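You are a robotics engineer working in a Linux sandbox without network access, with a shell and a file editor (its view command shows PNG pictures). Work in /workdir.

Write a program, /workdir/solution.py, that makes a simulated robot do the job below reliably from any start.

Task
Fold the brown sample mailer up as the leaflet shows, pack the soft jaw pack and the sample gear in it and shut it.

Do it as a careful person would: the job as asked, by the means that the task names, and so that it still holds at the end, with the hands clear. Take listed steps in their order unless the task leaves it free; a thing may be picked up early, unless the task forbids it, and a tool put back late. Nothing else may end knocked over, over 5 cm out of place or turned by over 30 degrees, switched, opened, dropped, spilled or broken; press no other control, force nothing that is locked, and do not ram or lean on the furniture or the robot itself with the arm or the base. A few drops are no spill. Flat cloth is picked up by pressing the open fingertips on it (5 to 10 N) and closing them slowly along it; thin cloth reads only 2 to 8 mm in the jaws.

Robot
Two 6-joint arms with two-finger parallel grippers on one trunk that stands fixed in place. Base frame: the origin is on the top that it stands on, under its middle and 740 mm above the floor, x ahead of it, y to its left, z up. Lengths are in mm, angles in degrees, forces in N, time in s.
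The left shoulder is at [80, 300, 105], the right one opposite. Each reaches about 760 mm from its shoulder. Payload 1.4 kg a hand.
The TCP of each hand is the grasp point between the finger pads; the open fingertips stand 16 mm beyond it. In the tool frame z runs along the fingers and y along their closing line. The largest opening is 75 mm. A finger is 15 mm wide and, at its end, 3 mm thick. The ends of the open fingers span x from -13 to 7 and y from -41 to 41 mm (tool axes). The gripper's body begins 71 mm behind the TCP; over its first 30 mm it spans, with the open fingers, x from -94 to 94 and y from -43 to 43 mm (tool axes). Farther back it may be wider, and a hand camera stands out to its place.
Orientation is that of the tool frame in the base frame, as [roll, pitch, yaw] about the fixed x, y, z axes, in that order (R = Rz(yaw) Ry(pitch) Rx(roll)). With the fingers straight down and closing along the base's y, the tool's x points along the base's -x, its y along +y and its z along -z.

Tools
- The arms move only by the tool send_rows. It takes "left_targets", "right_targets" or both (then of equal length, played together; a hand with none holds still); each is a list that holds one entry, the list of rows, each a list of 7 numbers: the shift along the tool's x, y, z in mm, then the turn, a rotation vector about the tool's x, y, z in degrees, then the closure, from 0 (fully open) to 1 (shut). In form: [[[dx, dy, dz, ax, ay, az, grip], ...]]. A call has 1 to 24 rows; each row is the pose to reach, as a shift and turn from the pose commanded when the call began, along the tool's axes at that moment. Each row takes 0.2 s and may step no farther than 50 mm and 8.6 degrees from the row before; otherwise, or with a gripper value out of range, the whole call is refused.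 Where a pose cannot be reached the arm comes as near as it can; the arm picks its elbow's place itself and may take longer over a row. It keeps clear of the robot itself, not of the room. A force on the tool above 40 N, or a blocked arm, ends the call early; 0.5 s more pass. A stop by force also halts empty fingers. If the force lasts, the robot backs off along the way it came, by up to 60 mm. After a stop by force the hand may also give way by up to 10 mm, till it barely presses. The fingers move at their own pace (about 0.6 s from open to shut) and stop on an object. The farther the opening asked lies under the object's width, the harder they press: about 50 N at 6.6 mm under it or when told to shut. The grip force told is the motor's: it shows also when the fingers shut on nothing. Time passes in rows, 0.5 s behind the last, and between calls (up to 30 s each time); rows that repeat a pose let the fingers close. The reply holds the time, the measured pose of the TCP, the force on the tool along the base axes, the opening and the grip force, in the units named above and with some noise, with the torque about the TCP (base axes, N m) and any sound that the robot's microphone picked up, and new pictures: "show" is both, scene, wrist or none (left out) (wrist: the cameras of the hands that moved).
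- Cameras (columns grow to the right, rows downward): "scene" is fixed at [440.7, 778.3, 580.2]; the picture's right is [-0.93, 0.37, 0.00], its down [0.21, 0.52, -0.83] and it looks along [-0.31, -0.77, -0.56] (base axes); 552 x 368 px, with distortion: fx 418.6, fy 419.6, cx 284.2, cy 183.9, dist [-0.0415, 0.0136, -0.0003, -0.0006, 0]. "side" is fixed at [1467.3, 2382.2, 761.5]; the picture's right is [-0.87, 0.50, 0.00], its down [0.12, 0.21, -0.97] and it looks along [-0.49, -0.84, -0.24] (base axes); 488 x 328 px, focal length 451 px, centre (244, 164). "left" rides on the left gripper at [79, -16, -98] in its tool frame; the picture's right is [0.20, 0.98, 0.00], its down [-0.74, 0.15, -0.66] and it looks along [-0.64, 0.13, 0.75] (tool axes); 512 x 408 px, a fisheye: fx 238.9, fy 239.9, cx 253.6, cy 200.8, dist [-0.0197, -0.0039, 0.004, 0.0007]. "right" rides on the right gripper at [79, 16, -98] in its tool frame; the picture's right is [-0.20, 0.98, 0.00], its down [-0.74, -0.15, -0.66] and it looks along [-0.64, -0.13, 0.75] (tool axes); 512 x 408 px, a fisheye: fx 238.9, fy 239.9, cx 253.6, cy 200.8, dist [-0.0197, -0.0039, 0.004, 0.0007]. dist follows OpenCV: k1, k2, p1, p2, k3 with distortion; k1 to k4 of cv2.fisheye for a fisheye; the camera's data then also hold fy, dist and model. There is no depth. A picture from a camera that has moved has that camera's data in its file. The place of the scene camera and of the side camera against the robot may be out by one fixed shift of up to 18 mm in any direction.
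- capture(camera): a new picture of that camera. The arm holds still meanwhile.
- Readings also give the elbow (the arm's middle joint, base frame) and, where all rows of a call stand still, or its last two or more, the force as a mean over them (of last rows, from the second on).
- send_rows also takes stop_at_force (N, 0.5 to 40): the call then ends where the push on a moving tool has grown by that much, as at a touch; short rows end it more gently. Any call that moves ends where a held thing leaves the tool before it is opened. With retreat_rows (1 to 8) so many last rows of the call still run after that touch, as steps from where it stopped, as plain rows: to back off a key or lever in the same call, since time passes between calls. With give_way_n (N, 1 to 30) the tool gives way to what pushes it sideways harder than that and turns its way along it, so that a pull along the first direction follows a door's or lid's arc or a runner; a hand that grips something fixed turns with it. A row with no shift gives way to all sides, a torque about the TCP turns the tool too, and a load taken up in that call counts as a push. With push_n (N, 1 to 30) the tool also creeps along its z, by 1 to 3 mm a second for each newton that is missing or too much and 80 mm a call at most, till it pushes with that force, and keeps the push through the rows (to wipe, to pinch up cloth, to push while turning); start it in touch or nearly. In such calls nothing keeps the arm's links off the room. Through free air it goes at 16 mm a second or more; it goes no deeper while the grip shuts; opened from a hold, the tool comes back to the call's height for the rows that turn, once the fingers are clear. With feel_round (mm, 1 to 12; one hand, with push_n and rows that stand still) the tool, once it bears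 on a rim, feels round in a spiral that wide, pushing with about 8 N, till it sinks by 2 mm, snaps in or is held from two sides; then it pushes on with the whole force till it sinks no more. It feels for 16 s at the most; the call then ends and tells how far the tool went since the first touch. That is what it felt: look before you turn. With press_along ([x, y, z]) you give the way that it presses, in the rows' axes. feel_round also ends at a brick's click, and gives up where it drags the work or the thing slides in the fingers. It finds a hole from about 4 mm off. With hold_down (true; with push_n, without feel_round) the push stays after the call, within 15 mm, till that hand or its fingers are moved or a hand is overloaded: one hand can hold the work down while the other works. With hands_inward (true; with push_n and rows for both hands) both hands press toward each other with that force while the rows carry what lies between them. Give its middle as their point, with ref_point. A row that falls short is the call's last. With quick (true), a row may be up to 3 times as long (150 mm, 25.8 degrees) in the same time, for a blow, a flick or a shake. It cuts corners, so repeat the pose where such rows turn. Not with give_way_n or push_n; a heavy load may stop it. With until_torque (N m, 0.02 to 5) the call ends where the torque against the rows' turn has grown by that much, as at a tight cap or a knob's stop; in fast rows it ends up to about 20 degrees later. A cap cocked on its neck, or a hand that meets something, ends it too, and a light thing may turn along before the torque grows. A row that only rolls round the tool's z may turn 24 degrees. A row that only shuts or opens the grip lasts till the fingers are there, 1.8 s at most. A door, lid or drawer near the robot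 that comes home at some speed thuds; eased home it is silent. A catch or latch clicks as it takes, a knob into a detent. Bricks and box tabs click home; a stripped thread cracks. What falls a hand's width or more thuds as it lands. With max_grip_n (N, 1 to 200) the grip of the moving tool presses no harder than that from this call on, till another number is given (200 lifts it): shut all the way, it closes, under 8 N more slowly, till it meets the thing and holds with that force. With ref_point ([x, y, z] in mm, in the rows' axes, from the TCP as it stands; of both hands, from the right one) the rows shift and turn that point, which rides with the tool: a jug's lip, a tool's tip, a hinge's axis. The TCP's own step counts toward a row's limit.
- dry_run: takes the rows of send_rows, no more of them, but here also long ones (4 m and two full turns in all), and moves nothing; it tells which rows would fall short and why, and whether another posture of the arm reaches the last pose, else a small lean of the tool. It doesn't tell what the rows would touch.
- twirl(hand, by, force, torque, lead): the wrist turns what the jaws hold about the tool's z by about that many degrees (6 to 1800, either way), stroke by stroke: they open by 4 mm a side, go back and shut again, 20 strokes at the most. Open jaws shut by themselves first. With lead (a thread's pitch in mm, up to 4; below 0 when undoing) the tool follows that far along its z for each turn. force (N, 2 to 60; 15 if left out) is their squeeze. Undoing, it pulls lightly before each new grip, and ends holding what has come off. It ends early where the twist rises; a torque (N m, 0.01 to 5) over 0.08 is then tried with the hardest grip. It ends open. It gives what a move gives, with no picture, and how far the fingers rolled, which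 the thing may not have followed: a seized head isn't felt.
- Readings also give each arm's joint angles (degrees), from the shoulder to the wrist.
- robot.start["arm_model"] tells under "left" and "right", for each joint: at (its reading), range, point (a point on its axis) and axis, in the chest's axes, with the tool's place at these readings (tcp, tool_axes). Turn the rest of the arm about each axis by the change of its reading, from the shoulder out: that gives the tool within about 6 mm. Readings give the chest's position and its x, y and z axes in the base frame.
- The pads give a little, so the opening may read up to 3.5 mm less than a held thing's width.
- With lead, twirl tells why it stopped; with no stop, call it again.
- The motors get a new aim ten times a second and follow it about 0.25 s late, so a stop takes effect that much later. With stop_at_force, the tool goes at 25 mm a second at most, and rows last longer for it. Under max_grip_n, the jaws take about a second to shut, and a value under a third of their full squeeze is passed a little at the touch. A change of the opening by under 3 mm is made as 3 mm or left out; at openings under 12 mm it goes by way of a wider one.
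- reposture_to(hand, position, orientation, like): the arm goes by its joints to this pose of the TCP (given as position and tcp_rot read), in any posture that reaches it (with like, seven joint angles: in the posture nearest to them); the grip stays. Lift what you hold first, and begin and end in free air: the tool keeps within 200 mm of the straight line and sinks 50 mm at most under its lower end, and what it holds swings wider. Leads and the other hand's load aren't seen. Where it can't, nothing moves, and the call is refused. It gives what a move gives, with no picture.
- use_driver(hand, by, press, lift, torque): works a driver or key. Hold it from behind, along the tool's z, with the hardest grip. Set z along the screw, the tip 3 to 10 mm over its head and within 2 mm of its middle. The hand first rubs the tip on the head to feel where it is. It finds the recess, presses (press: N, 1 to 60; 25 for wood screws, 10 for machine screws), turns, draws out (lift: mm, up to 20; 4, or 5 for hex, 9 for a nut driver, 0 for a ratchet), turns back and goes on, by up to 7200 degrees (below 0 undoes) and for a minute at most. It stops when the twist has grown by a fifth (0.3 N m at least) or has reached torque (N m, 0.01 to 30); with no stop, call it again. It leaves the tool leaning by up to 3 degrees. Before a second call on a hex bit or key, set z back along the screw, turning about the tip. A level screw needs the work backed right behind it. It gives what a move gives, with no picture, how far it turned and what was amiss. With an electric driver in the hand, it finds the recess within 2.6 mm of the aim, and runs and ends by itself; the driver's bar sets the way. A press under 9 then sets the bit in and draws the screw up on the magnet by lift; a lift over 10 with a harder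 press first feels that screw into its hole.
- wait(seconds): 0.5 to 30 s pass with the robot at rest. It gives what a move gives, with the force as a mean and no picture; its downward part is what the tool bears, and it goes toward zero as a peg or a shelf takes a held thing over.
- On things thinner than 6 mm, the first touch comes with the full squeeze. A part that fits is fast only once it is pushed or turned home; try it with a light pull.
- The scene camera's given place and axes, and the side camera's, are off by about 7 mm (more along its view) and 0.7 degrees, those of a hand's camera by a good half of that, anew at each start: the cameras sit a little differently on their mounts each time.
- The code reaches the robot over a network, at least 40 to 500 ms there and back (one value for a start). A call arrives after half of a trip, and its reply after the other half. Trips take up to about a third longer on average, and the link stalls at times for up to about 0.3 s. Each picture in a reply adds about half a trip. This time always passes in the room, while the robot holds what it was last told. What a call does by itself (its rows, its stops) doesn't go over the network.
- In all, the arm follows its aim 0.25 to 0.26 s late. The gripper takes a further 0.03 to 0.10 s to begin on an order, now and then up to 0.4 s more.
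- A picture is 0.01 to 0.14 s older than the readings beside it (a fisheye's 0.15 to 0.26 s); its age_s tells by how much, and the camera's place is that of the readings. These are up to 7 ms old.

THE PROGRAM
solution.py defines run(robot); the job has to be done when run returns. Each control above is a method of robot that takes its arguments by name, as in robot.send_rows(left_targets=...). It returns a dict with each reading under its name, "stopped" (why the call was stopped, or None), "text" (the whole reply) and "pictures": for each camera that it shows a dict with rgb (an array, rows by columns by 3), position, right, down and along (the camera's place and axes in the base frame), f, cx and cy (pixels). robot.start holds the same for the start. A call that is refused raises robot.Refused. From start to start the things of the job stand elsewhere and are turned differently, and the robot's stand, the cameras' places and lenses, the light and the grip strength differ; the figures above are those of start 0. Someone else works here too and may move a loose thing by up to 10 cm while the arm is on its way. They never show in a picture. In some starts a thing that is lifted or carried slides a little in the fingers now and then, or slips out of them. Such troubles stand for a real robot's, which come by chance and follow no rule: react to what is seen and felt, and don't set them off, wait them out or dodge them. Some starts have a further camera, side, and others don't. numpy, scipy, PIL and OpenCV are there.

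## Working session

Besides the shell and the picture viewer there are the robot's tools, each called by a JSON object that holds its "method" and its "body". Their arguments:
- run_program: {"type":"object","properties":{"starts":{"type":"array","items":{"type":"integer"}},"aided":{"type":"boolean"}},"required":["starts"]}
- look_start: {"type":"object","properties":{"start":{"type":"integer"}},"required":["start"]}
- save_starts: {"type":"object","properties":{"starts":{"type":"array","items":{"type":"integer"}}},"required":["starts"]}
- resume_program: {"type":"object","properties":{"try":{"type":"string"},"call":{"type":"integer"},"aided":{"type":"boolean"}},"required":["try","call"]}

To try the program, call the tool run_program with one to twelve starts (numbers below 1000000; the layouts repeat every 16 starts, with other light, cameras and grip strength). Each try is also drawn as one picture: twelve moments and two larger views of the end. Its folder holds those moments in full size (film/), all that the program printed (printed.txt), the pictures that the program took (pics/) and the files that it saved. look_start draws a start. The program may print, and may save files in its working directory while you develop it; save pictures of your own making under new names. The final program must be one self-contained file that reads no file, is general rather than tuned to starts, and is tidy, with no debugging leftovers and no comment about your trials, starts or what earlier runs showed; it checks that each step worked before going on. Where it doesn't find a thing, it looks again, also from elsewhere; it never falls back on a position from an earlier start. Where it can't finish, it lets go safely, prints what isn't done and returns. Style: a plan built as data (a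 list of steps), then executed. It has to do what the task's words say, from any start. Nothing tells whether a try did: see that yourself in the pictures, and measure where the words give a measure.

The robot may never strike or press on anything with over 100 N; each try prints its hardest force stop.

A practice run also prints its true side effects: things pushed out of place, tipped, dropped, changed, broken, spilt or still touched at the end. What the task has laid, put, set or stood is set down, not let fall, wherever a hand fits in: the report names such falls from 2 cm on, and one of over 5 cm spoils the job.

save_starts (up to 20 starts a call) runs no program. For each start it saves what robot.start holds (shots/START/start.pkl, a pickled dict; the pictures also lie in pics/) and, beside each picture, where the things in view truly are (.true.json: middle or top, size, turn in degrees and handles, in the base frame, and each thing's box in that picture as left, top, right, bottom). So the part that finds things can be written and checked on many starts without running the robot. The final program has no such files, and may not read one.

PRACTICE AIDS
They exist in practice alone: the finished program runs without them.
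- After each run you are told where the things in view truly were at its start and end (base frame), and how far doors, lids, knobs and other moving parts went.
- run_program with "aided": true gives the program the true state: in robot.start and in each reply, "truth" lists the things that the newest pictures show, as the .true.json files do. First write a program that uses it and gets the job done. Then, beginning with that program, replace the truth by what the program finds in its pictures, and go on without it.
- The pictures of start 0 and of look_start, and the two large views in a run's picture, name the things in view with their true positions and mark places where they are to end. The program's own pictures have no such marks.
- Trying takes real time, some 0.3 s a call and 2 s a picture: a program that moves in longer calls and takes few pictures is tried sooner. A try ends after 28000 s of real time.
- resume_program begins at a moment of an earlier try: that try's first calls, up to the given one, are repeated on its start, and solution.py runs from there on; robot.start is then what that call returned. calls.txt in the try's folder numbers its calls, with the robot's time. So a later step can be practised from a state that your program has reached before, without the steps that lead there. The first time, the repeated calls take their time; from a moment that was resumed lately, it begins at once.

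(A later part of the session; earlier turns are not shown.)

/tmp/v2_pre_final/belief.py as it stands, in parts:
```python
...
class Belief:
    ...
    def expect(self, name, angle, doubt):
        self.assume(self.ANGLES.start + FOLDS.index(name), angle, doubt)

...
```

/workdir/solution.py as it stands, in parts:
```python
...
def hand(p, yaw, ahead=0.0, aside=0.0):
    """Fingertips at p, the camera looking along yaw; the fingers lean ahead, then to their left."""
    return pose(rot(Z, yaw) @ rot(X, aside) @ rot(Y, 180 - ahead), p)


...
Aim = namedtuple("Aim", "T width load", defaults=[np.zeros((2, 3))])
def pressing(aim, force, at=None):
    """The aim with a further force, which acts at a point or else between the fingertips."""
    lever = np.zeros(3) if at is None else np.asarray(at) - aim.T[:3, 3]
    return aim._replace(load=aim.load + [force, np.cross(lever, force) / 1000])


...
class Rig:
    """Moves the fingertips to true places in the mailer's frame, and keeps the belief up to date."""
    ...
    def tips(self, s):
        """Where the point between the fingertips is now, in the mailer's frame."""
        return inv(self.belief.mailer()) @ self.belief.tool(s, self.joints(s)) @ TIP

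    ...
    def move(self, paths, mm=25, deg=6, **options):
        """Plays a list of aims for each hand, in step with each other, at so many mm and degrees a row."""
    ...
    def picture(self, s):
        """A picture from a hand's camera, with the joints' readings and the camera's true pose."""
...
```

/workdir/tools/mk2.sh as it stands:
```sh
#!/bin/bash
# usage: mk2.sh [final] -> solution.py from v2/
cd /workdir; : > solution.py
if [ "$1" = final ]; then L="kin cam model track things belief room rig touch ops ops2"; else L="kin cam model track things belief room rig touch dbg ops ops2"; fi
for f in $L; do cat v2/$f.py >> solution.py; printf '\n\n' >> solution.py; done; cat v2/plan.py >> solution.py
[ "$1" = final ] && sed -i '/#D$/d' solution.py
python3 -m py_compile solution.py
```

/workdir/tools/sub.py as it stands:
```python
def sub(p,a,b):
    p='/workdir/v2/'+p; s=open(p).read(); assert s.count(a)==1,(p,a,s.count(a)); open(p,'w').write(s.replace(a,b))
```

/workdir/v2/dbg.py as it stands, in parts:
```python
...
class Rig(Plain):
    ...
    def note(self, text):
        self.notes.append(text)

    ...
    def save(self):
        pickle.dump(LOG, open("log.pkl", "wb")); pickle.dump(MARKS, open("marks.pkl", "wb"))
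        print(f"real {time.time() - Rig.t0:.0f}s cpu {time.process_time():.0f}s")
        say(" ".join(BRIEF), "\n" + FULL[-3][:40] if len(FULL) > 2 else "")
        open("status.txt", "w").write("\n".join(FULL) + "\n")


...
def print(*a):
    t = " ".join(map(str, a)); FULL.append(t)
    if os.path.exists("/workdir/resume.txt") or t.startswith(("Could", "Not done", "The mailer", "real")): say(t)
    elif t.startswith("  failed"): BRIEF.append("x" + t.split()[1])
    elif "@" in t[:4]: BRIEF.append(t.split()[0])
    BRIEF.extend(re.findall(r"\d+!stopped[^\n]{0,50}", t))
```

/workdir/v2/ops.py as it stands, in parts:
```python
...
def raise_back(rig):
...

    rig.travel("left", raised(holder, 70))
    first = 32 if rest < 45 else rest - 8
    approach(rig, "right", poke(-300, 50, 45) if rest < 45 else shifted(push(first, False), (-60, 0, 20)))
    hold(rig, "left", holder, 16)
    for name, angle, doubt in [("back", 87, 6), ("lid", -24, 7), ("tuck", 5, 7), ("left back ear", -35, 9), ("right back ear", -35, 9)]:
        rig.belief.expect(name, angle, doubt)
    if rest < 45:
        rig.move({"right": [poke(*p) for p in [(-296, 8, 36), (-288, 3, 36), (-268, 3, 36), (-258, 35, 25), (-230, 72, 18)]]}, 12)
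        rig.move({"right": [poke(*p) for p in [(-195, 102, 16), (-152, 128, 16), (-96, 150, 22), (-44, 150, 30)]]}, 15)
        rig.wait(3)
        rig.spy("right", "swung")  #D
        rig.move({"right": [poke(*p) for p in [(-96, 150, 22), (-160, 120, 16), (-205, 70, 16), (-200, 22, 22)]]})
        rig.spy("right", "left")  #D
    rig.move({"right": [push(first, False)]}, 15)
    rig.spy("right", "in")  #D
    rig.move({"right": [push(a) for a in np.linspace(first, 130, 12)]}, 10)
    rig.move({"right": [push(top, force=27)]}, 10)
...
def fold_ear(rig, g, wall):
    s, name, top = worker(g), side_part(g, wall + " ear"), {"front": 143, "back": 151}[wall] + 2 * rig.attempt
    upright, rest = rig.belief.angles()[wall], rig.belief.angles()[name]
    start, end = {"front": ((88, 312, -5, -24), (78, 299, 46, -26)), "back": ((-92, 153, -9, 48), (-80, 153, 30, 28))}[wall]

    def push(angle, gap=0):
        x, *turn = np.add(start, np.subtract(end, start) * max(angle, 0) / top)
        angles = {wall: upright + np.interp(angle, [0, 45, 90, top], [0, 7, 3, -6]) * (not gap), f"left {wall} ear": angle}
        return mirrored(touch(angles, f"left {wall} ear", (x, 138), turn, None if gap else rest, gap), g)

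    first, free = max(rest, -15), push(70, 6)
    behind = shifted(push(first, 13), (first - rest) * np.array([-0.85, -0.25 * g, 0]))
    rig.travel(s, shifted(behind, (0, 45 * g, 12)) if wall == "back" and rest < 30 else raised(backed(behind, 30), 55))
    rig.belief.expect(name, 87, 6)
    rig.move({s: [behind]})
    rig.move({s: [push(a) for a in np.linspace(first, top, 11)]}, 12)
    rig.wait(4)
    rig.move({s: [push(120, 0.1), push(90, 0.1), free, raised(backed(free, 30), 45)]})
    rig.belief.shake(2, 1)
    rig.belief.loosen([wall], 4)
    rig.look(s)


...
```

View /workdir/runs/086_start48113/film.png

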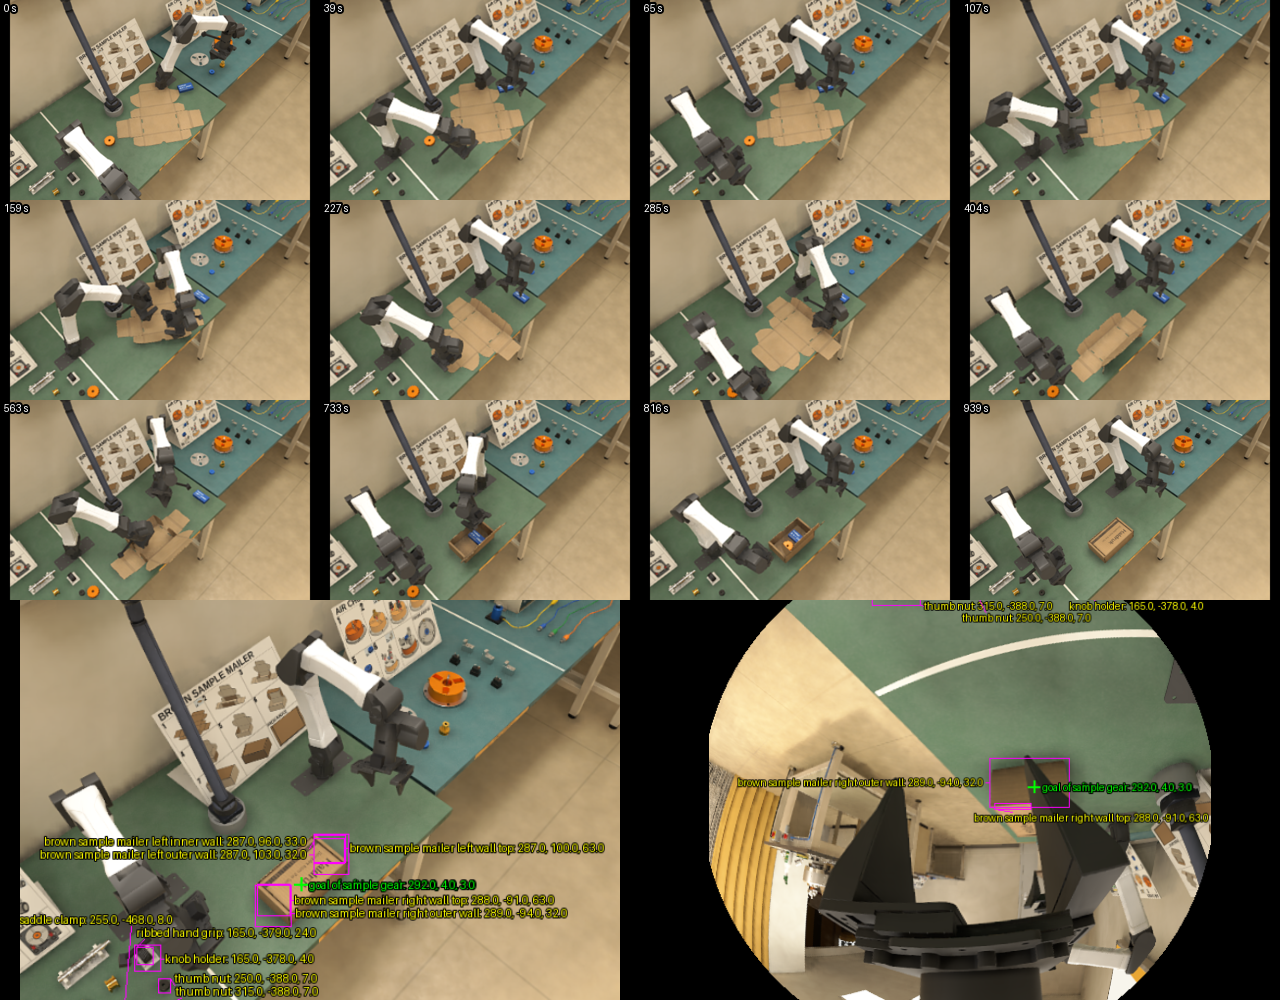

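```bash
cd /workdir; cp solution.py /tmp/final_086.py; cp -r v2 /tmp/v2_086; ls runs/086_start48113 runs/086_start48113/film; ls runs/086_start48113/pics | wc -l; python3 -c "
from PIL import Image; import glob
print(Image.open('runs/086_start48113/film.png').size, Image.open(sorted(glob.glob('runs/086_start48113/film/*'))[-1]).size)"
```

```text
runs/086_start48113:
calls.txt
film
film.png
pics
printed.txt
solution.py

runs/086_start48113/film:
00_0s.png
01_39s.png
02_65s.png
03_107s.png
04_159s.png
05_227s.png
06_285s.png
07_404s.png
08_563s.png
09_733s.png
10_816s.png
11_939s.png
172
(1280, 1000) (640, 400)
```

```bash
cd /workdir; cat > tools/ends.py <<'E'
"""ends.py RUN...: the last frame of each try, cropped round the box -> pics/m.png"""
import sys,glob
from PIL import Image, ImageDraw
ds=[d for r in sys.argv[1:] for d in sorted(glob.glob(f'/workdir/runs/{int(r):03d}_*'))]
cols=min(4,len(ds)); W,H=320,240
sheet=Image.new('RGB',(cols*W,-(-len(ds)//cols)*H))
import numpy as np, cv2
for k,d in enumerate(ds):
    im=Image.open(sorted(glob.glob(d+'/film/*'))[-1]).convert('RGB')
    a=np.asarray(im).astype(int); b=np.asarray(Image.open(sorted(glob.glob(d+'/film/*'))[0]).convert('RGB')).astype(int)
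    m=((a[...,0]-a[...,1]>18)&(a[...,0]<175)&(a[...,1]-a[...,2]>10)&(abs(a-b).sum(2)>40)).astype(np.float32)
    y,x=np.unravel_index(cv2.GaussianBlur(m,(0,0),14).argmax(),m.shape)
    c=im.crop((x-80,y-60,x+80,y+60)).resize((W,H),Image.LANCZOS); ImageDraw.Draw(c).text((3,3),d.split('/')[-1],fill='yellow')
    sheet.paste(c,(k%cols*W,k//cols*H))
sheet.save('/workdir/pics/m.png')
E
python3 tools/ends.py 86; for d in runs/08[2-5]*; do echo $d $(grep -A3 "^8@" $d/status.txt | grep -E "failed|^9@" | cut -c1-90); done
```

```text
runs/082_start2
runs/082_start3
runs/082_start4
runs/082_start6
runs/083_start11
runs/083_start12
runs/083_start8
runs/083_start9
runs/084_start1013
runs/084_start2014
runs/084_start3007
runs/084_start4015
runs/085_start10010 9@174 front=68 back=79 tuck=13 lfe=87[83] lbe=89 rbe=-32
runs/085_start11013 9@185 Merr[8.8 2.4 0.9] tilt0 front=70 lfe=87 lbe=92
runs/085_start12012 failed 193 front=62 back=71 lfe=86 lbe=85 9@206 lfe=91
runs/085_start5005 9@174 front=62 lfe=88 lbe=90
runs/085_start6001 9@189 front=60 lfe=88 lbe=91 failed 209 back=67 rfe=86[82] rbe=88
runs/085_start7010 9@225 front=66 lfe=87 lbe=91
runs/085_start8016 9@172 front=68 back=70 lfe=88 lbe=85
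runs/085_start9015 failed 172 front=66 back=70 lid=-17 lfe=86[82] lbe=87 9@185 lfe=90grep: runs/082_start2/status.txt: No such file or directory
grep: runs/082_start3/status.txt: No such file or directory
grep: runs/082_start4/status.txt: No such file or directory
grep: runs/082_start6/status.txt: No such file or directory
grep: runs/083_start11/status.txt: No such file or directory
grep: runs/083_start12/status.txt: No such file or directory
grep: runs/083_start8/status.txt: No such file or directory
grep: runs/083_start9/status.txt: No such file or directory
grep: runs/084_start1013/status.txt: No such file or directory
grep: runs/084_start2014/status.txt: No such file or directory
grep: runs/084_start3007/status.txt: No such file or directory
grep: runs/084_start4015/status.txt: No such file or directory
```

View /workdir/pics/m.png

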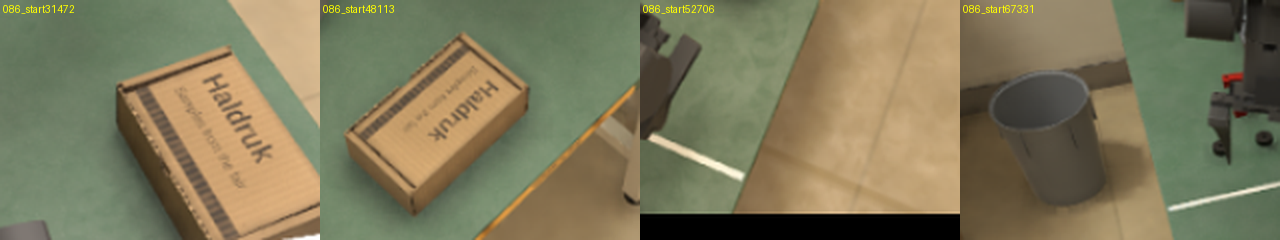

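```bash
cd /workdir; cat > tools/ends.py <<'E'
"""ends.py RUN...: the last frame of each try -> pics/m.png"""
import sys,glob
from PIL import Image, ImageDraw
ds=[d for r in sys.argv[1:] for d in sorted(glob.glob(f'/workdir/runs/{int(r):03d}_*'))]
cols=min(4,len(ds)); W,H=384,288
sheet=Image.new('RGB',(cols*W,-(-len(ds)//cols)*H))
for k,d in enumerate(ds):
    im=Image.open(sorted(glob.glob(d+'/film/*'))[-1]).convert('RGB')
    c=im.crop((320-192,100,320+192,388)); ImageDraw.Draw(c).text((3,3),d.split('/')[-1],fill='yellow')
    sheet.paste(c,(k%cols*W,k//cols*H))
sheet.save('/workdir/pics/m.png')
E
python3 tools/ends.py 86; grep -n "#D" v2/ops.py v2/ops2.py | cut -c1-170
```

```text
v2/ops.py:144:    rig.note(f"carry {s} {grip} {count}/{len(places)}")  #D
v2/ops.py:186:    rig.note(f"{s} {P.edge[:2, 3]} {P.way}")  #D
v2/ops.py:195:        rig.note(f"at{pushed[0]:.1f}")  #D
v2/ops.py:200:    rig.note(f"w{rig.opening(s)} z{rig.tips(s)[2, 3]:.1f}")  #D
v2/ops.py:204:    rig.note(f"w{rig.opening(s)} g{rig.last[s + '_grasp_force']}")  #D
v2/ops.py:253:    rig.spy(s, "butt")  #D
v2/ops.py:255:    rig.spy(s, "50")  #D
v2/ops.py:290:        rig.spy("right", "swung")  #D
v2/ops.py:292:        rig.spy("right", "left")  #D
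v2/ops.py:294:    rig.spy("right", "in")  #D
v2/ops.py:299:        rig.spy("right", "squashed")  #D
v2/ops.py:382:    if os.path.exists("/workdir/low"): rig.move({s: [grasp(85)] * 6}, 4)  #D
v2/ops.py:383:    rig.spy(s, "righted")  #D
v2/ops.py:390:    rig.spy(s, "clamped")  #D
v2/ops.py:421:    rig.spy(s, "roll5")  #D
v2/ops.py:425:    rig.spy(s, "roll9")  #D
v2/ops.py:430:            rig.spy(s, "squeezed")  #D
v2/ops.py:436:                rig.spy(s, "pressed")  #D
v2/ops.py:441:                    rig.spy(s, "freed")  #D
v2/ops.py:470:    rig.note(f"walls {rig.belief.angles()['front']:.1f} {rig.belief.angles()['back']:.1f}")  #D
v2/ops2.py:52:            rig.note(f"{thing.name[-4:]} {merit:.2f} {place[:2] - at[:2]}")  #D
v2/ops2.py:107:    rig.note(f"aside {place}")  #D
v2/ops2.py:131:        rig.note(f"inside {merit:.2f}")  #D
v2/ops2.py:165:        rig.note(f"z{rig.tips(s)[2, 3]:.0f} w{rig.opening(s)}")  #D
v2/ops2.py:227:    rig.spy(s, "wing held")  #D
v2/ops2.py:241:    rig.note(f"holder {rig.tips(s)[:3, 3]}")  #D
v2/ops2.py:264:    rig.spy(s, "bent")  #D
v2/ops2.py:295:    rig.spy(s, "shut5")  #D
v2/ops2.py:297:    rig.spy(s, "shut7")  #D
```

View /workdir/pics/m.png

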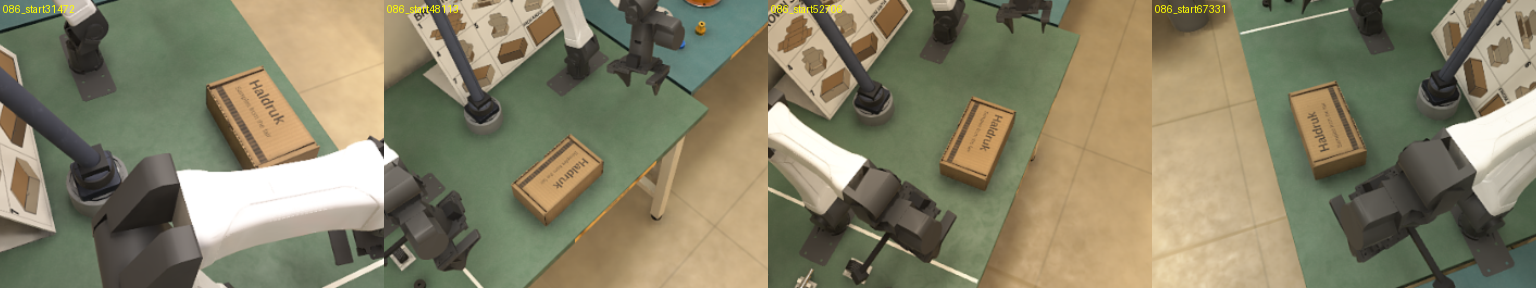

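```bash
cd /workdir; cat v2/p1.py | head -20; tools/mk2.sh; echo "085_start7010 6 131" > resume.txt; cat >> solution.py <<'E'

def run(robot):
    rig = Rig(robot); y = -55
    holder = Aim(hand((18, y, 3), -90, 0, -27), 0)
    def poke(x, z, slope): return Aim(hand((x, y, z), -90, 0, 90 - slope), 0)
    rig.move({"left": [holder, pressing(holder, -16 * Z)]}, 10)
    try:
        for p in [(-296, 8, 36), (-288, 3, 36), (-284, 3, 36), (-280, 3, 36), (-276, 3, 36), (-272, 3, 36), (-268, 3, 36), (-265, 13, 32), (-258, 35, 25)]:
            rig.move({"right": [poke(*p)]}, 12); rig.spy("right", str(p))
            print(rig.notes[-1].strip(), rig.last["right_contact_force"], rig.last["left_contact_force"], TRUE["M"]["centre"], rig.fresh.get("tuck", {}).get("now"))
    except Trouble as t: print(t)
    rig.save()
E
```

```text
def park(rig, *sides):
    for s in sides:
        rig.travel(s, rig.on_table(hand((285, 300 * SIGN[s], 150), -85 * SIGN[s], 25), 75))


def calibrate(rig, s):
    g = SIGN[s]
    rig.travel(s, rig.on_table(hand((270, 200 * g, 160), -90 * g, 15), 75))
    view = rig.picture(s)
    rig.belief.see_fingertips(view, rig.opening(s))
    ok = rig.seek([view], 130, 60)
    print(s, ok, rig.status())
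    for k, (x, y, z, yaw, ahead, aside) in enumerate([(285, 170, 90, 80, 15, 0), (335, 150, 70, 115, 20, 15), (245, 160, 70, 55, 10, -20), (315, 150, 60, 90, 25, 0)]):
        rig.travel(s, rig.on_table(hand((x, 0.6 * rig.belief.place()[1] + g * y, z), -g * yaw, ahead, g * aside), 75))
        view = rig.picture(s)
        if k == 3: rig.belief.see_fingertips(view, rig.opening(s))
        rig.study(view)
    print(rig.status())
    rig.travel(s, rig.on_table(hand((260, 330 * g, 150), -85 * g, 0), 75))
    rig.picture(s)
```

{"method": "resume_program", "body": {"try": "085_start7010", "call": 131, "aided": true}}

```text
start 7010: the program ran to its end; ended at 267 s after 21 calls; force stops 0; side effects: sample box is still touched; sample box front is still touched; sample box flap is still touched; picture: runs/087_start7010/film.png
truly, at the start (base frame, mm): brown sample mailer middle [237.0, 88.0, 2.0], turned 119.0 degrees; soft jaw pack middle [204.0, 385.0, 10.0], turned 147.0 degrees; brown sample mailer inside top [233.0, 86.0, 3.0], turned 119.0 degrees; sample gear middle [261.0, -220.0, 9.0], turned -144.0 degrees; knurled work stop middle [210.0, 585.0, 7.0], turned 90.0 degrees; thumb nut middle [315.0, -388.0, 7.0], turned 90.0 degrees; chuck cover middle [85.0, 620.0, 12.0], turned 110.0 degrees; chuck piston middle [220.0, 675.0, 19.0], turned 90.0 degrees; thumb nut middle [250.0, -388.0, 7.0], turned 90.0 degrees; saddle clamp middle [255.0, -468.0, 8.0], turned 97.0 degrees; brown sample mailer left inner wall middle [333.0, -83.0, 2.0], turned to 0.0 degrees (shut 90.0, open 0.0); ribbed hand grip middle [165.0, -379.0, 24.0], turned 90.0 degrees; knob holder middle [165.0, -378.0, 4.0], turned 90.0 degrees; brown sample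 mailer left wall top middle [316.0, -54.0, 2.0], turned to 0.0 degrees (shut 90.0, open 0.0); brown sample mailer right inner wall middle [141.0, 259.0, 2.0], turned to 0.0 degrees (shut 90.0, open 0.0); saddle clamp middle [255.0, -543.0, 8.0], turned 85.0 degrees
truly, at the end (base frame, mm): brown sample mailer middle [259.0, 108.0, 2.0], turned 180.0 degrees; soft jaw pack middle [204.0, 385.0, 10.0], turned 147.0 degrees; brown sample mailer inside top [259.0, 104.0, 3.0], turned 180.0 degrees; sample gear middle [279.0, -339.0, 9.0], turned -143.0 degrees; brown sample mailer tuck flap middle [259.0, -142.0, 34.0], turned to 16.9 degrees (shut 90.0, open 0.0); brown sample mailer front wall middle [260.0, 174.0, 30.0], turned to 72.5 degrees (shut 90.0, open 0.0); brown sample mailer left front ear middle [379.0, 173.0, 29.0], turned to 0.0 degrees (shut 90.0, open 0.0); brown sample mailer left outer wall middle [388.0, 108.0, 2.0], turned to 0.0 degrees (shut 90.0, open 0.0); brown sample mailer left wall top middle [422.0, 108.0, 2.0], turned to -0.0 degrees (shut 90.0, open 0.0); brown sample mailer left lid wing middle [369.0, -64.0, 15.0], turned to 0.1 degrees (shut 90.0, open 0.0); brown sample mailer lid middle [259.0, -64.0, 15.0], turned to 4.1 degrees (shut 90.0, open 0.0); brown sample mailer back wall middle [259.0, 21.0, 4.0], turned to 4.5 degrees (shut 90.0, open 0.0); brown sample mailer left back ear middle [379.0, 22.0, 4.0], turned to 0.1 degrees (shut 90.0, open 0.0); brown sample mailer left inner wall middle [456.0, 108.0, 2.0], turned to -0.0 degrees (shut 90.0, open 0.0); brown sample mailer right front ear middle [140.0, 173.0, 29.0], turned to -0.0 degrees (shut 90.0, open 0.0); brown sample mailer right outer wall middle [130.0,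 108.0, 2.0], turned to 0.1 degrees (shut 90.0, open 0.0)
truly, parts that move: brown sample mailer left inner wall turns from 90 (shut) to 0 (open) degrees: 0 at the start, 0 to 0 on the way, -0 at the end; brown sample mailer left wall top turns from 90 (shut) to 0 (open) degrees: 0 at the start, 0 to 0 on the way, -0 at the end; brown sample mailer right inner wall turns from 90 (shut) to 0 (open) degrees: 0 at the start, 0 to 0 on the way, -0 at the end; brown sample mailer right front ear turns from 90 (shut) to 0 (open) degrees: -0 at the start, -0 to -0 on the way, -0 at the end; brown sample mailer front wall turns from 90 (shut) to 0 (open) degrees: 0 at the start, 0 to 130.8 on the way, 72.5 at the end; brown sample mailer right outer wall turns from 90 (shut) to 0 (open) degrees: -0 at the start, -0 to 0.6 on the way, 0.1 at the end; brown sample mailer right wall top turns from 90 (shut) to 0 (open) degrees: 0 at the start, -0.1 to 0 on the way, -0.1 at the end; brown sample mailer right back ear turns from 90 (shut) to 0 (open) degrees: 0 at the start, 0 to 0.3 on the way, 0.3 at the end
136 (-296, 8, 36) r(-296,-53,6) e(0,2,-2) w0.0 front=72 [0.8, -0.8, -0.8] [-0.7, -1.3, 15.8] [259.0, 108.0, 2.0] 12.1
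138 (-288, 3, 36) r(-288,-55,3) e(0,0,-0) w0.0 [2.7, -1.5, 0.5] [-0.2, -1.9, 14.9] [259.0, 108.0, 2.0] 12.1
140 (-284, 3, 36) r(-285,-55,3) e(-1,0,-0) w0.0 [0.7, -1.1, -0.4] [0.5, -1.5, 16.2] [259.0, 108.0, 2.0] 12.1
142 (-280, 3, 36) r(-278,-54,3) e(2,1,-0) w0.0 [2.0, -1.0, -0.6] [1.1, -0.8, 15.4] [259.0, 108.0, 2.0] 12.1
144 (-276, 3, 36) r(-275,-55,3) e(1,0,0) w0.0 [2.0, -0.8, -1.0] [-0.5, -1.0, 15.1] [259.0, 108.0, 2.0] 12.4
146 (-272, 3, 36) r(-273,-55,4) e(-1,0,1) w0.0 [1.1, -1.4, -0.7] [0.2, -0.8, 15.9] [259.0, 108.0, 2.0] 14.0
148 (-268, 3, 36) r(-270,-54,3) e(-2,1,-0) w0.0 tuck=16 [-1.7, -3.4, 0.5] [-0.3, 1.0, 15.1] [259.0, 108.0, 2.0] 15.5
150 (-265, 13, 32) r(-268,-54,12) e(-3,1,-1) w0.0 [-1.8, -0.2, -0.1] [-0.2, 0.2, 15.5] [259.0, 108.0, 2.0] 15.9
152 (-258, 35, 25) r(-260,-56,32) e(-2,-1,-3) w0.0 back=4 lid=4 [0.7, -1.9, -1.0] [0.6, -0.4, 14.9] [259.0, 108.0, 2.0] 16.9
real 470s cpu 1s
 
150 (-265, 13, 32) r(-268,-54,12) e(-3,1
```

```bash
cd /workdir; tools/mk2.sh; cat >> solution.py <<'E'

def run(robot):
    rig = Rig(robot); y = -55
    holder = Aim(hand((18, y, 3), -90, 0, -27), 0)
    def poke(x, z, slope): return Aim(hand((x, y, z), -90, 0, 90 - slope), 0)
    for z, mm, slope in [(3, 12, 36)] * 4 + [(0, 12, 36)] * 4 + [(-3, 12, 36)] * 3 + [(6, 12, 36)] * 3 + [(0, 5, 36)] * 3 + [(-3, 5, 36)] * 3:
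        rig.move({"left": [holder, pressing(holder, -16 * Z)]}, 10)
        try:
            rig.move({"right": [poke(*p) for p in [(-296, 8, 36), (-288, z, slope), (-268, z, slope), (-258, 35, 25)]]}, mm)
            out = "ok"
        except Trouble as t: out = str(t)[:40]
        T = rig.tips("right")[:3, 3]
        rig.move({"right": [poke(-300, 25, 36), poke(-300, 50, 45)]}); rig.picture("right")
        print(z, mm, slope, out, T, TRUE["M"]["centre"], rig.fresh.get("tuck", {}).get("now"), rig.fresh.get("lid", {}).get("now"))
    rig.save()
E
```

```text
(no output)
```

{"method": "resume_program", "body": {"try": "085_start7010", "call": 131, "aided": true}}

```text
start 7010: the program ran to its end; ended at 402 s after 100 calls; force stops 9, the hardest at 40 N; side effects: sample box is still touched; picture: runs/088_start7010/film.png
truly, at the start (base frame, mm): brown sample mailer middle [237.0, 88.0, 2.0], turned 119.0 degrees; soft jaw pack middle [204.0, 385.0, 10.0], turned 147.0 degrees; brown sample mailer inside top [233.0, 86.0, 3.0], turned 119.0 degrees; sample gear middle [261.0, -220.0, 9.0], turned -144.0 degrees; knurled work stop middle [210.0, 585.0, 7.0], turned 90.0 degrees; thumb nut middle [315.0, -388.0, 7.0], turned 90.0 degrees; chuck cover middle [85.0, 620.0, 12.0], turned 110.0 degrees; chuck piston middle [220.0, 675.0, 19.0], turned 90.0 degrees; thumb nut middle [250.0, -388.0, 7.0], turned 90.0 degrees; saddle clamp middle [255.0, -468.0, 8.0], turned 97.0 degrees; brown sample mailer left inner wall middle [333.0, -83.0, 2.0], turned to 0.0 degrees (shut 90.0, open 0.0); ribbed hand grip middle [165.0, -379.0, 24.0], turned 90.0 degrees; knob holder middle [165.0, -378.0, 4.0], turned 90.0 degrees; brown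 sample mailer left wall top middle [316.0, -54.0, 2.0], turned to 0.0 degrees (shut 90.0, open 0.0); brown sample mailer right inner wall middle [141.0, 259.0, 2.0], turned to 0.0 degrees (shut 90.0, open 0.0); saddle clamp middle [255.0, -543.0, 8.0], turned 85.0 degrees
truly, at the end (base frame, mm): brown sample mailer middle [259.0, 106.0, 2.0], turned 180.0 degrees; soft jaw pack middle [204.0, 385.0, 10.0], turned 147.0 degrees; brown sample mailer inside top [259.0, 102.0, 3.0], turned 180.0 degrees; sample gear middle [279.0, -339.0, 9.0], turned -143.0 degrees; brown sample mailer front wall middle [259.0, 173.0, 30.0], turned to 69.9 degrees (shut 90.0, open 0.0); brown sample mailer left front ear middle [379.0, 171.0, 29.0], turned to 0.0 degrees (shut 90.0, open 0.0); brown sample mailer left outer wall middle [388.0, 105.0, 2.0], turned to 0.0 degrees (shut 90.0, open 0.0); brown sample mailer tuck flap middle [257.0, -148.0, 9.0], turned to 15.5 degrees (shut 90.0, open 0.0); brown sample mailer left wall top middle [422.0, 104.0, 2.0], turned to -0.0 degrees (shut 90.0, open 0.0); brown sample mailer back wall middle [258.0, 18.0, 2.0], turned to 0.0 degrees (shut 90.0, open 0.0); brown sample mailer left back ear middle [378.0, 19.0, 2.0], turned to 0.1 degrees (shut 90.0, open 0.0); brown sample mailer left inner wall middle [455.0, 104.0, 2.0], turned to -0.0 degrees (shut 90.0, open 0.0); brown sample mailer left lid wing middle [367.0, -68.0, 2.0], turned to 0.1 degrees (shut 90.0, open 0.0); brown sample mailer lid middle [258.0, -67.0, 2.0], turned to -0.0 degrees (shut 90.0, open 0.0); brown sample mailer right front ear middle [140.0, 173.0, 29.0], turned to -0.0 degrees (shut 90.0, open 0.0); brown sample mailer right outer wall middle [130.0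, 107.0, 2.0], turned to 0.1 degrees (shut 90.0, open 0.0)
truly, parts that move: brown sample mailer left inner wall turns from 90 (shut) to 0 (open) degrees: 0 at the start, 0 to 0 on the way, -0 at the end; brown sample mailer left wall top turns from 90 (shut) to 0 (open) degrees: 0 at the start, 0 to 0 on the way, -0 at the end; brown sample mailer right inner wall turns from 90 (shut) to 0 (open) degrees: 0 at the start, 0 to 0 on the way, 0 at the end; brown sample mailer front wall turns from 90 (shut) to 0 (open) degrees: 72.5 at the start, 69.9 to 72.6 on the way, 69.9 at the end; brown sample mailer left front ear turns from 90 (shut) to 0 (open) degrees: 0 at the start, 0 to 0 on the way, 0 at the end; brown sample mailer left outer wall turns from 90 (shut) to 0 (open) degrees: 0 at the start, 0 to 0 on the way, 0 at the end; brown sample mailer tuck flap turns from 90 (shut) to 0 (open) degrees: 12.1 at the start, 12.1 to 17.3 on the way, 15.5 at the end; brown sample mailer back wall turns from 90 (shut) to 0 (open) degrees: 0 at the start, 0 to 5.4 on the way, 0 at the end
3 12 36 ok [-259.9  -56.    34.2] [259.0, 108.0, 2.0] 15.5 0.0
3 12 36 stopped in row 7 (right hand): the force [-288.3  -53.9    2.8] [259.0, 107.0, 2.0] 15.5 0.0
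3 12 36 ok [-260.6  -56.1   32. ] [259.0, 107.0, 2.0] 15.5 -0.0
3 12 36 ok [-261.4  -57.4   32.7] [259.0, 107.0, 2.0] 15.5 -0.0
0 12 36 stopped in row 8 (right hand): the force [-285.1  -54.7    2.8] [259.0, 107.0, 2.0] 15.5 -0.0
0 12 36 stopped in row 8 (right hand): the force [-280.7  -54.1    2.9] [259.0, 107.0, 2.0] 15.5 -0.0
0 12 36 stopped in row 9 (right hand): the force [-273.8  -56.6    2.7] [259.0, 106.0, 2.0] 15.5 -0.0
0 12 36 stopped in row 8 (right hand): the force [-277.5  -55.9    2.8] [259.0, 106.0, 2.0] 15.5 -0.0
-3 12 36 stopped in row 9 (right hand): the force [-279.6  -55.9    3.1] [259.0, 106.0, 2.0] 15.5 0.0
-3 12 36 stopped in row 9 (right hand): the force [-282.4  -56.6    2.7] [259.0, 106.0, 2.0] 15.5 0.0
-3 12 36 stopped in row 9 (right hand): the force [-280.3  -56.8    3. ] [259.0, 105.0, 2.0] 15.5 0.0
6 12 36 ok [-261.4  -56.7   31.9] [259.0, 106.0, 2.0] 15.5 -0.0
6 12 36 ok [-260.1  -56.2   32.2] [259.0, 106.0, 2.0] 15.5 -0.0
6 12 36 ok [-260.3  -56.2   31.5] [259.0, 106.0, 2.0] 15.5 -0.0
0 5 36 ok [-261.   -57.9   33.1] [259.0, 106.0, 2.0] 15.5 -0.1
0 5 36 stopped in row 16 (right hand): the forc [-278.1  -56.3    2.6] [259.0, 105.0, 2.0] 15.5 -0.1
0 5 36 ok [-260.5  -57.4   34. ] [259.0, 105.0, 2.0] 15.5 -0.0
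-3 5 36 ok [-260.4  -58.1   35.2] [259.0, 106.0, 2.0] 15.5 -0.0
-3 5 36 ok [-260.2  -58.    34.5] [259.0, 106.0, 2.0] 15.5 0.0
-3 5 36 ok [-259.7  -58.1   34.5] [259.0, 106.0, 2.0] 15.5 -0.0
real 257s cpu 1s
 
-3 5 36 ok [-260.2  -58.    34.5] [259.0
```

```bash
cd /workdir; python3 - <<'E'
exec(open('tools/sub.py').read())
sub('ops.py','''        rig.move({"right": [poke(*p) for p in [(-296, 8, 36), (-288, 3, 36), (-268, 3, 36), (-258, 35, 25), (-230, 72, 18)]]}, 12)
''','''        rig.move({"right": [poke(-296, 10, 36)]}, 12)
        rig.move({"right": [poke(-296, 0, 36)]}, 4)
        # Fingertips that scrape the table jam on it, so they slide under the flap just above the height that they have felt.
        low = rig.tips("right")[2, 3] + 3
        rig.note(f"low{low:.1f}")  #D
        rig.move({"right": [poke(-296, low, 36), poke(-268, low, 36)]}, 5)
        rig.note(f"{rig.tips('right')[:3, 3]}")  #D
        rig.move({"right": [poke(-258, 35, 25), poke(-230, 72, 18)]}, 12)
''')
E
tools/mk2.sh; cat >> solution.py <<'E'

def run(robot):
    rig = Rig(robot); y = -55
    holder = Aim(hand((18, y, 3), -90, 0, -27), 0)
    def poke(x, z, slope): return Aim(hand((x, y, z), -90, 0, 90 - slope), 0)
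    for k in range(10):
        rig.move({"left": [holder, pressing(holder, -16 * Z)]}, 10); o = []
        try:
            rig.move({"right": [poke(-296, 10, 36)]}, 12)
            rig.move({"right": [poke(-296, 0, 36)]}, 4)
            low = rig.tips("right")[2, 3] + 3; o.append(f"{low:.1f}")
            rig.move({"right": [poke(-296, low, 36), poke(-284 if k % 2 else -268, low, 36)]}, 5); o.append(rig.tips("right")[:3, 3])
            rig.move({"right": [poke(-268, low, 36)]}, 5)
            rig.move({"right": [poke(-258, 35, 25)]}, 12)
            out = "ok"
        except Trouble as t: out = str(t)[:40]
        rig.move({"right": [poke(-300, 25, 36), poke(-300, 50, 45)]})
        print(out, *o)
    rig.save()
E
```

```text
(no output)
```

{"method": "resume_program", "body": {"try": "085_start7010", "call": 131, "aided": true}}

```text
start 7010: the program ran to its end; ended at 359 s after 72 calls; force stops 0; side effects: sample box is still touched; picture: runs/089_start7010/film.png
truly, at the start (base frame, mm): brown sample mailer middle [237.0, 88.0, 2.0], turned 119.0 degrees; soft jaw pack middle [204.0, 385.0, 10.0], turned 147.0 degrees; brown sample mailer inside top [233.0, 86.0, 3.0], turned 119.0 degrees; sample gear middle [261.0, -220.0, 9.0], turned -144.0 degrees; knurled work stop middle [210.0, 585.0, 7.0], turned 90.0 degrees; thumb nut middle [315.0, -388.0, 7.0], turned 90.0 degrees; chuck cover middle [85.0, 620.0, 12.0], turned 110.0 degrees; chuck piston middle [220.0, 675.0, 19.0], turned 90.0 degrees; thumb nut middle [250.0, -388.0, 7.0], turned 90.0 degrees; saddle clamp middle [255.0, -468.0, 8.0], turned 97.0 degrees; brown sample mailer left inner wall middle [333.0, -83.0, 2.0], turned to 0.0 degrees (shut 90.0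, open 0.0); ribbed hand grip middle [165.0, -379.0, 24.0], turned 90.0 degrees; knob holder middle [165.0, -378.0, 4.0], turned 90.0 degrees; brown sample mailer left wall top middle [316.0, -54.0, 2.0], turned to 0.0 degrees (shut 90.0, open 0.0); brown sample mailer right inner wall middle [141.0, 259.0, 2.0], turned to 0.0 degrees (shut 90.0, open 0.0); saddle clamp middle [255.0, -543.0, 8.0], turned 85.0 degrees
truly, at the end (base frame, mm): brown sample mailer middle [260.0, 108.0, 2.0], turned 180.0 degrees; soft jaw pack middle [204.0, 385.0, 10.0], turned 147.0 degrees; brown sample mailer inside top [260.0, 104.0, 3.0], turned 180.0 degrees; sample gear middle [279.0, -339.0, 9.0], turned -143.0 degrees; brown sample mailer front wall middle [260.0, 174.0, 30.0], turned to 71.9 degrees (shut 90.0, open 0.0); brown sample mailer left front ear middle [380.0, 173.0, 29.0], turned to 0.0 degrees (shut 90.0, open 0.0); brown sample mailer left outer wall middle [389.0, 108.0, 2.0], turned to 0.0 degrees (shut 90.0, open 0.0); brown sample mailer tuck flap middle [259.0, -145.0, 9.0], turned to 15.5 degrees (shut 90.0, open 0.0); brown sample mailer left wall top middle [423.0, 107.0, 2.0], turned to -0.0 degrees (shut 90.0, open 0.0); brown sample mailer back wall middle [260.0, 21.0, 2.0], turned to 0.0 degrees (shut 90.0, open 0.0); brown sample mailer left back ear middle [380.0, 22.0, 2.0], turned to 0.1 degrees (shut 90.0, open 0.0); brown sample mailer left inner wall middle [456.0, 107.0, 2.0], turned to -0.0 degrees (shut 90.0, open 0.0); brown sample mailer left lid wing middle [369.0, -65.0, 2.0], turned to 0.1 degrees (shut 90.0, open 0.0); brown sample mailer lid middle [259.0, -65.0, 2.0], turned to -0.0 degrees (shut 90.0, open 0.0); brown sample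 mailer right front ear middle [140.0, 174.0, 29.0], turned to -0.0 degrees (shut 90.0, open 0.0); brown sample mailer right outer wall middle [131.0, 108.0, 2.0], turned to 0.0 degrees (shut 90.0, open 0.0)
truly, parts that move: brown sample mailer left inner wall turns from 90 (shut) to 0 (open) degrees: 0 at the start, 0 to 0 on the way, -0 at the end; brown sample mailer left wall top turns from 90 (shut) to 0 (open) degrees: 0 at the start, 0 to 0 on the way, -0 at the end; brown sample mailer right inner wall turns from 90 (shut) to 0 (open) degrees: 0 at the start, 0 to 0 on the way, 0 at the end; brown sample mailer front wall turns from 90 (shut) to 0 (open) degrees: 72.5 at the start, 71.9 to 72.5 on the way, 71.9 at the end; brown sample mailer left front ear turns from 90 (shut) to 0 (open) degrees: 0 at the start, 0 to 0 on the way, 0 at the end; brown sample mailer left outer wall turns from 90 (shut) to 0 (open) degrees: 0 at the start, 0 to 0 on the way, 0 at the end; brown sample mailer tuck flap turns from 90 (shut) to 0 (open) degrees: 12.1 at the start, 12.1 to 17.2 on the way, 15.5 at the end; brown sample mailer back wall turns from 90 (shut) to 0 (open) degrees: 0 at the start, 0 to 4.5 on the way, 0 at the end
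ok 5.4 [-270.7  -53.2    4.5]
ok 5.3 [-283.9  -53.4    4.9]
ok 5.3 [-269.2  -54.8    4.4]
ok 5.3 [-283.9  -54.6    5.1]
ok 5.3 [-269.9  -54.3    4.7]
ok 5.3 [-282.8  -54.     4.4]
ok 5.1 [-270.   -54.8    5.6]
ok 5.2 [-282.6  -53.8    5. ]
ok 5.4 [-269.5  -55.6    5.1]
ok 5.3 [-282.4  -55.3    4.3]
real 194s cpu 1s
 
ok 5.4 [-269.5  -55.6    5.1]
```

```bash
cd /workdir; rm resume.txt; ls runs/086_start52706/pics | grep png | tr '\n' ' '; grep -n wait runs/086_start52706/calls.txt | tr '\n' ' '; grep -h "back ear turns" -o runs/08[2-5]*/printed.txt | wc -l; cat tools/show2.py | head -30
```

```text
000_left.png 000_right.png 000_scene.png 000_side.png 005_left.png 007_left.png 009_left.png 012_left.png 014_left.png 018_right.png 020_right.png 022_right.png 025_right.png 027_right.png 030_left.png 031_right.png 033_left.png 037_right.png 040_left.png 044_right.png 046_right.png 049_right.png 059_right.png 063_left.png 074_left.png 077_left.png 090_right.png 094_left.png 100_left.png 104_right.png 115_right.png 118_right.png 140_left.png 143_left.png 149_left.png 154_right.png 159_right.png 163_left.png 173_left.png 176_right.png 186_right.png 190_left.png 199_right.png 207_right.png 212_left.png 221_right.png 226_right.png 235_left.png 243_left.png 250_left.png 255_right.png 266_left.png 279_left.png 282_left.png 288_right.png 301_right.png 303_left.png 305_left.png 307_left.png 315_left.png 317_left.png 320_left.png 322_left.png 332_left.png 335_right.png 337_right.png 340_right.png 342_right.png 353_right.png 356_left.png 362_right.png 369_right.png 373_right.png 379_right.png 382_left.png 387_right.png 395_right.png 398_right.png 403_left.png 410_left.png 414_left.png 418_right.png 427_left.png 430_left.png 434_right.png 447_left.png 59:59 94.7 s wait 70:70 120.4 s wait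 91:91 169.5 s wait 101:101 194.9 s wait 108:108 210.0 s wait 140:140 286.9 s wait 152:152 311.5 s wait 163:163 340.0 s wait 170:170 361.0 s wait 183:183 387.7 s wait 196:196 418.8 s wait 203:203 440.5 s wait 319:319 678.4 s wait 343:343 732.6 s wait 358:358 766.9 s wait 373:373 800.3 s wait 391:391 839.2 s wait 395:395 852.7 s wait 0
"""show2.py cols scale [ov] RUN_START n n ... RUN_START n ...: hand pictures -> pics/m.png"""
exec(open('/workdir/tools/c2.py').read())
cols,sc=int(sys.argv[1]),float(sys.argv[2]); A=sys.argv[3:]; ims=[]; crop=[30,0,480,408]
for a in A:
    if a.startswith('crop='): crop=list(map(int,a[5:].split(',')))
    elif '_' in a: S={f['n']:f for f in shots(rundir(a)[0])}; r=a
    elif a.isdigit():
        v,B=S[int(a)]['make'](after=True); im=overlay(v,B if 'ov' in A else None,sc)
        ims.append(label(im[int(crop[1]*sc):int(crop[3]*sc),int(crop[0]*sc):int(crop[2]*sc)].copy(),f'{r} {a} {v.side}'))
montage(ims,cols)
```

```bash
cd /workdir; python3 - <<'E'
exec(open('tools/sub.py').read())
sub('ops.py','''    rig.belief.expect(name, 87, 6)
    rig.move({s: [behind]})
''','''    rig.spy(s, f"ear {name} rest {rest:.0f} wall {upright:.0f}")  #D
    rig.belief.expect(name, 87, 6)
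    rig.move({s: [behind]})
    rig.spy(s, "behind")  #D
''')
E
tools/mk2.sh; echo 11 > stop.txt
```

```text
(no output)
```

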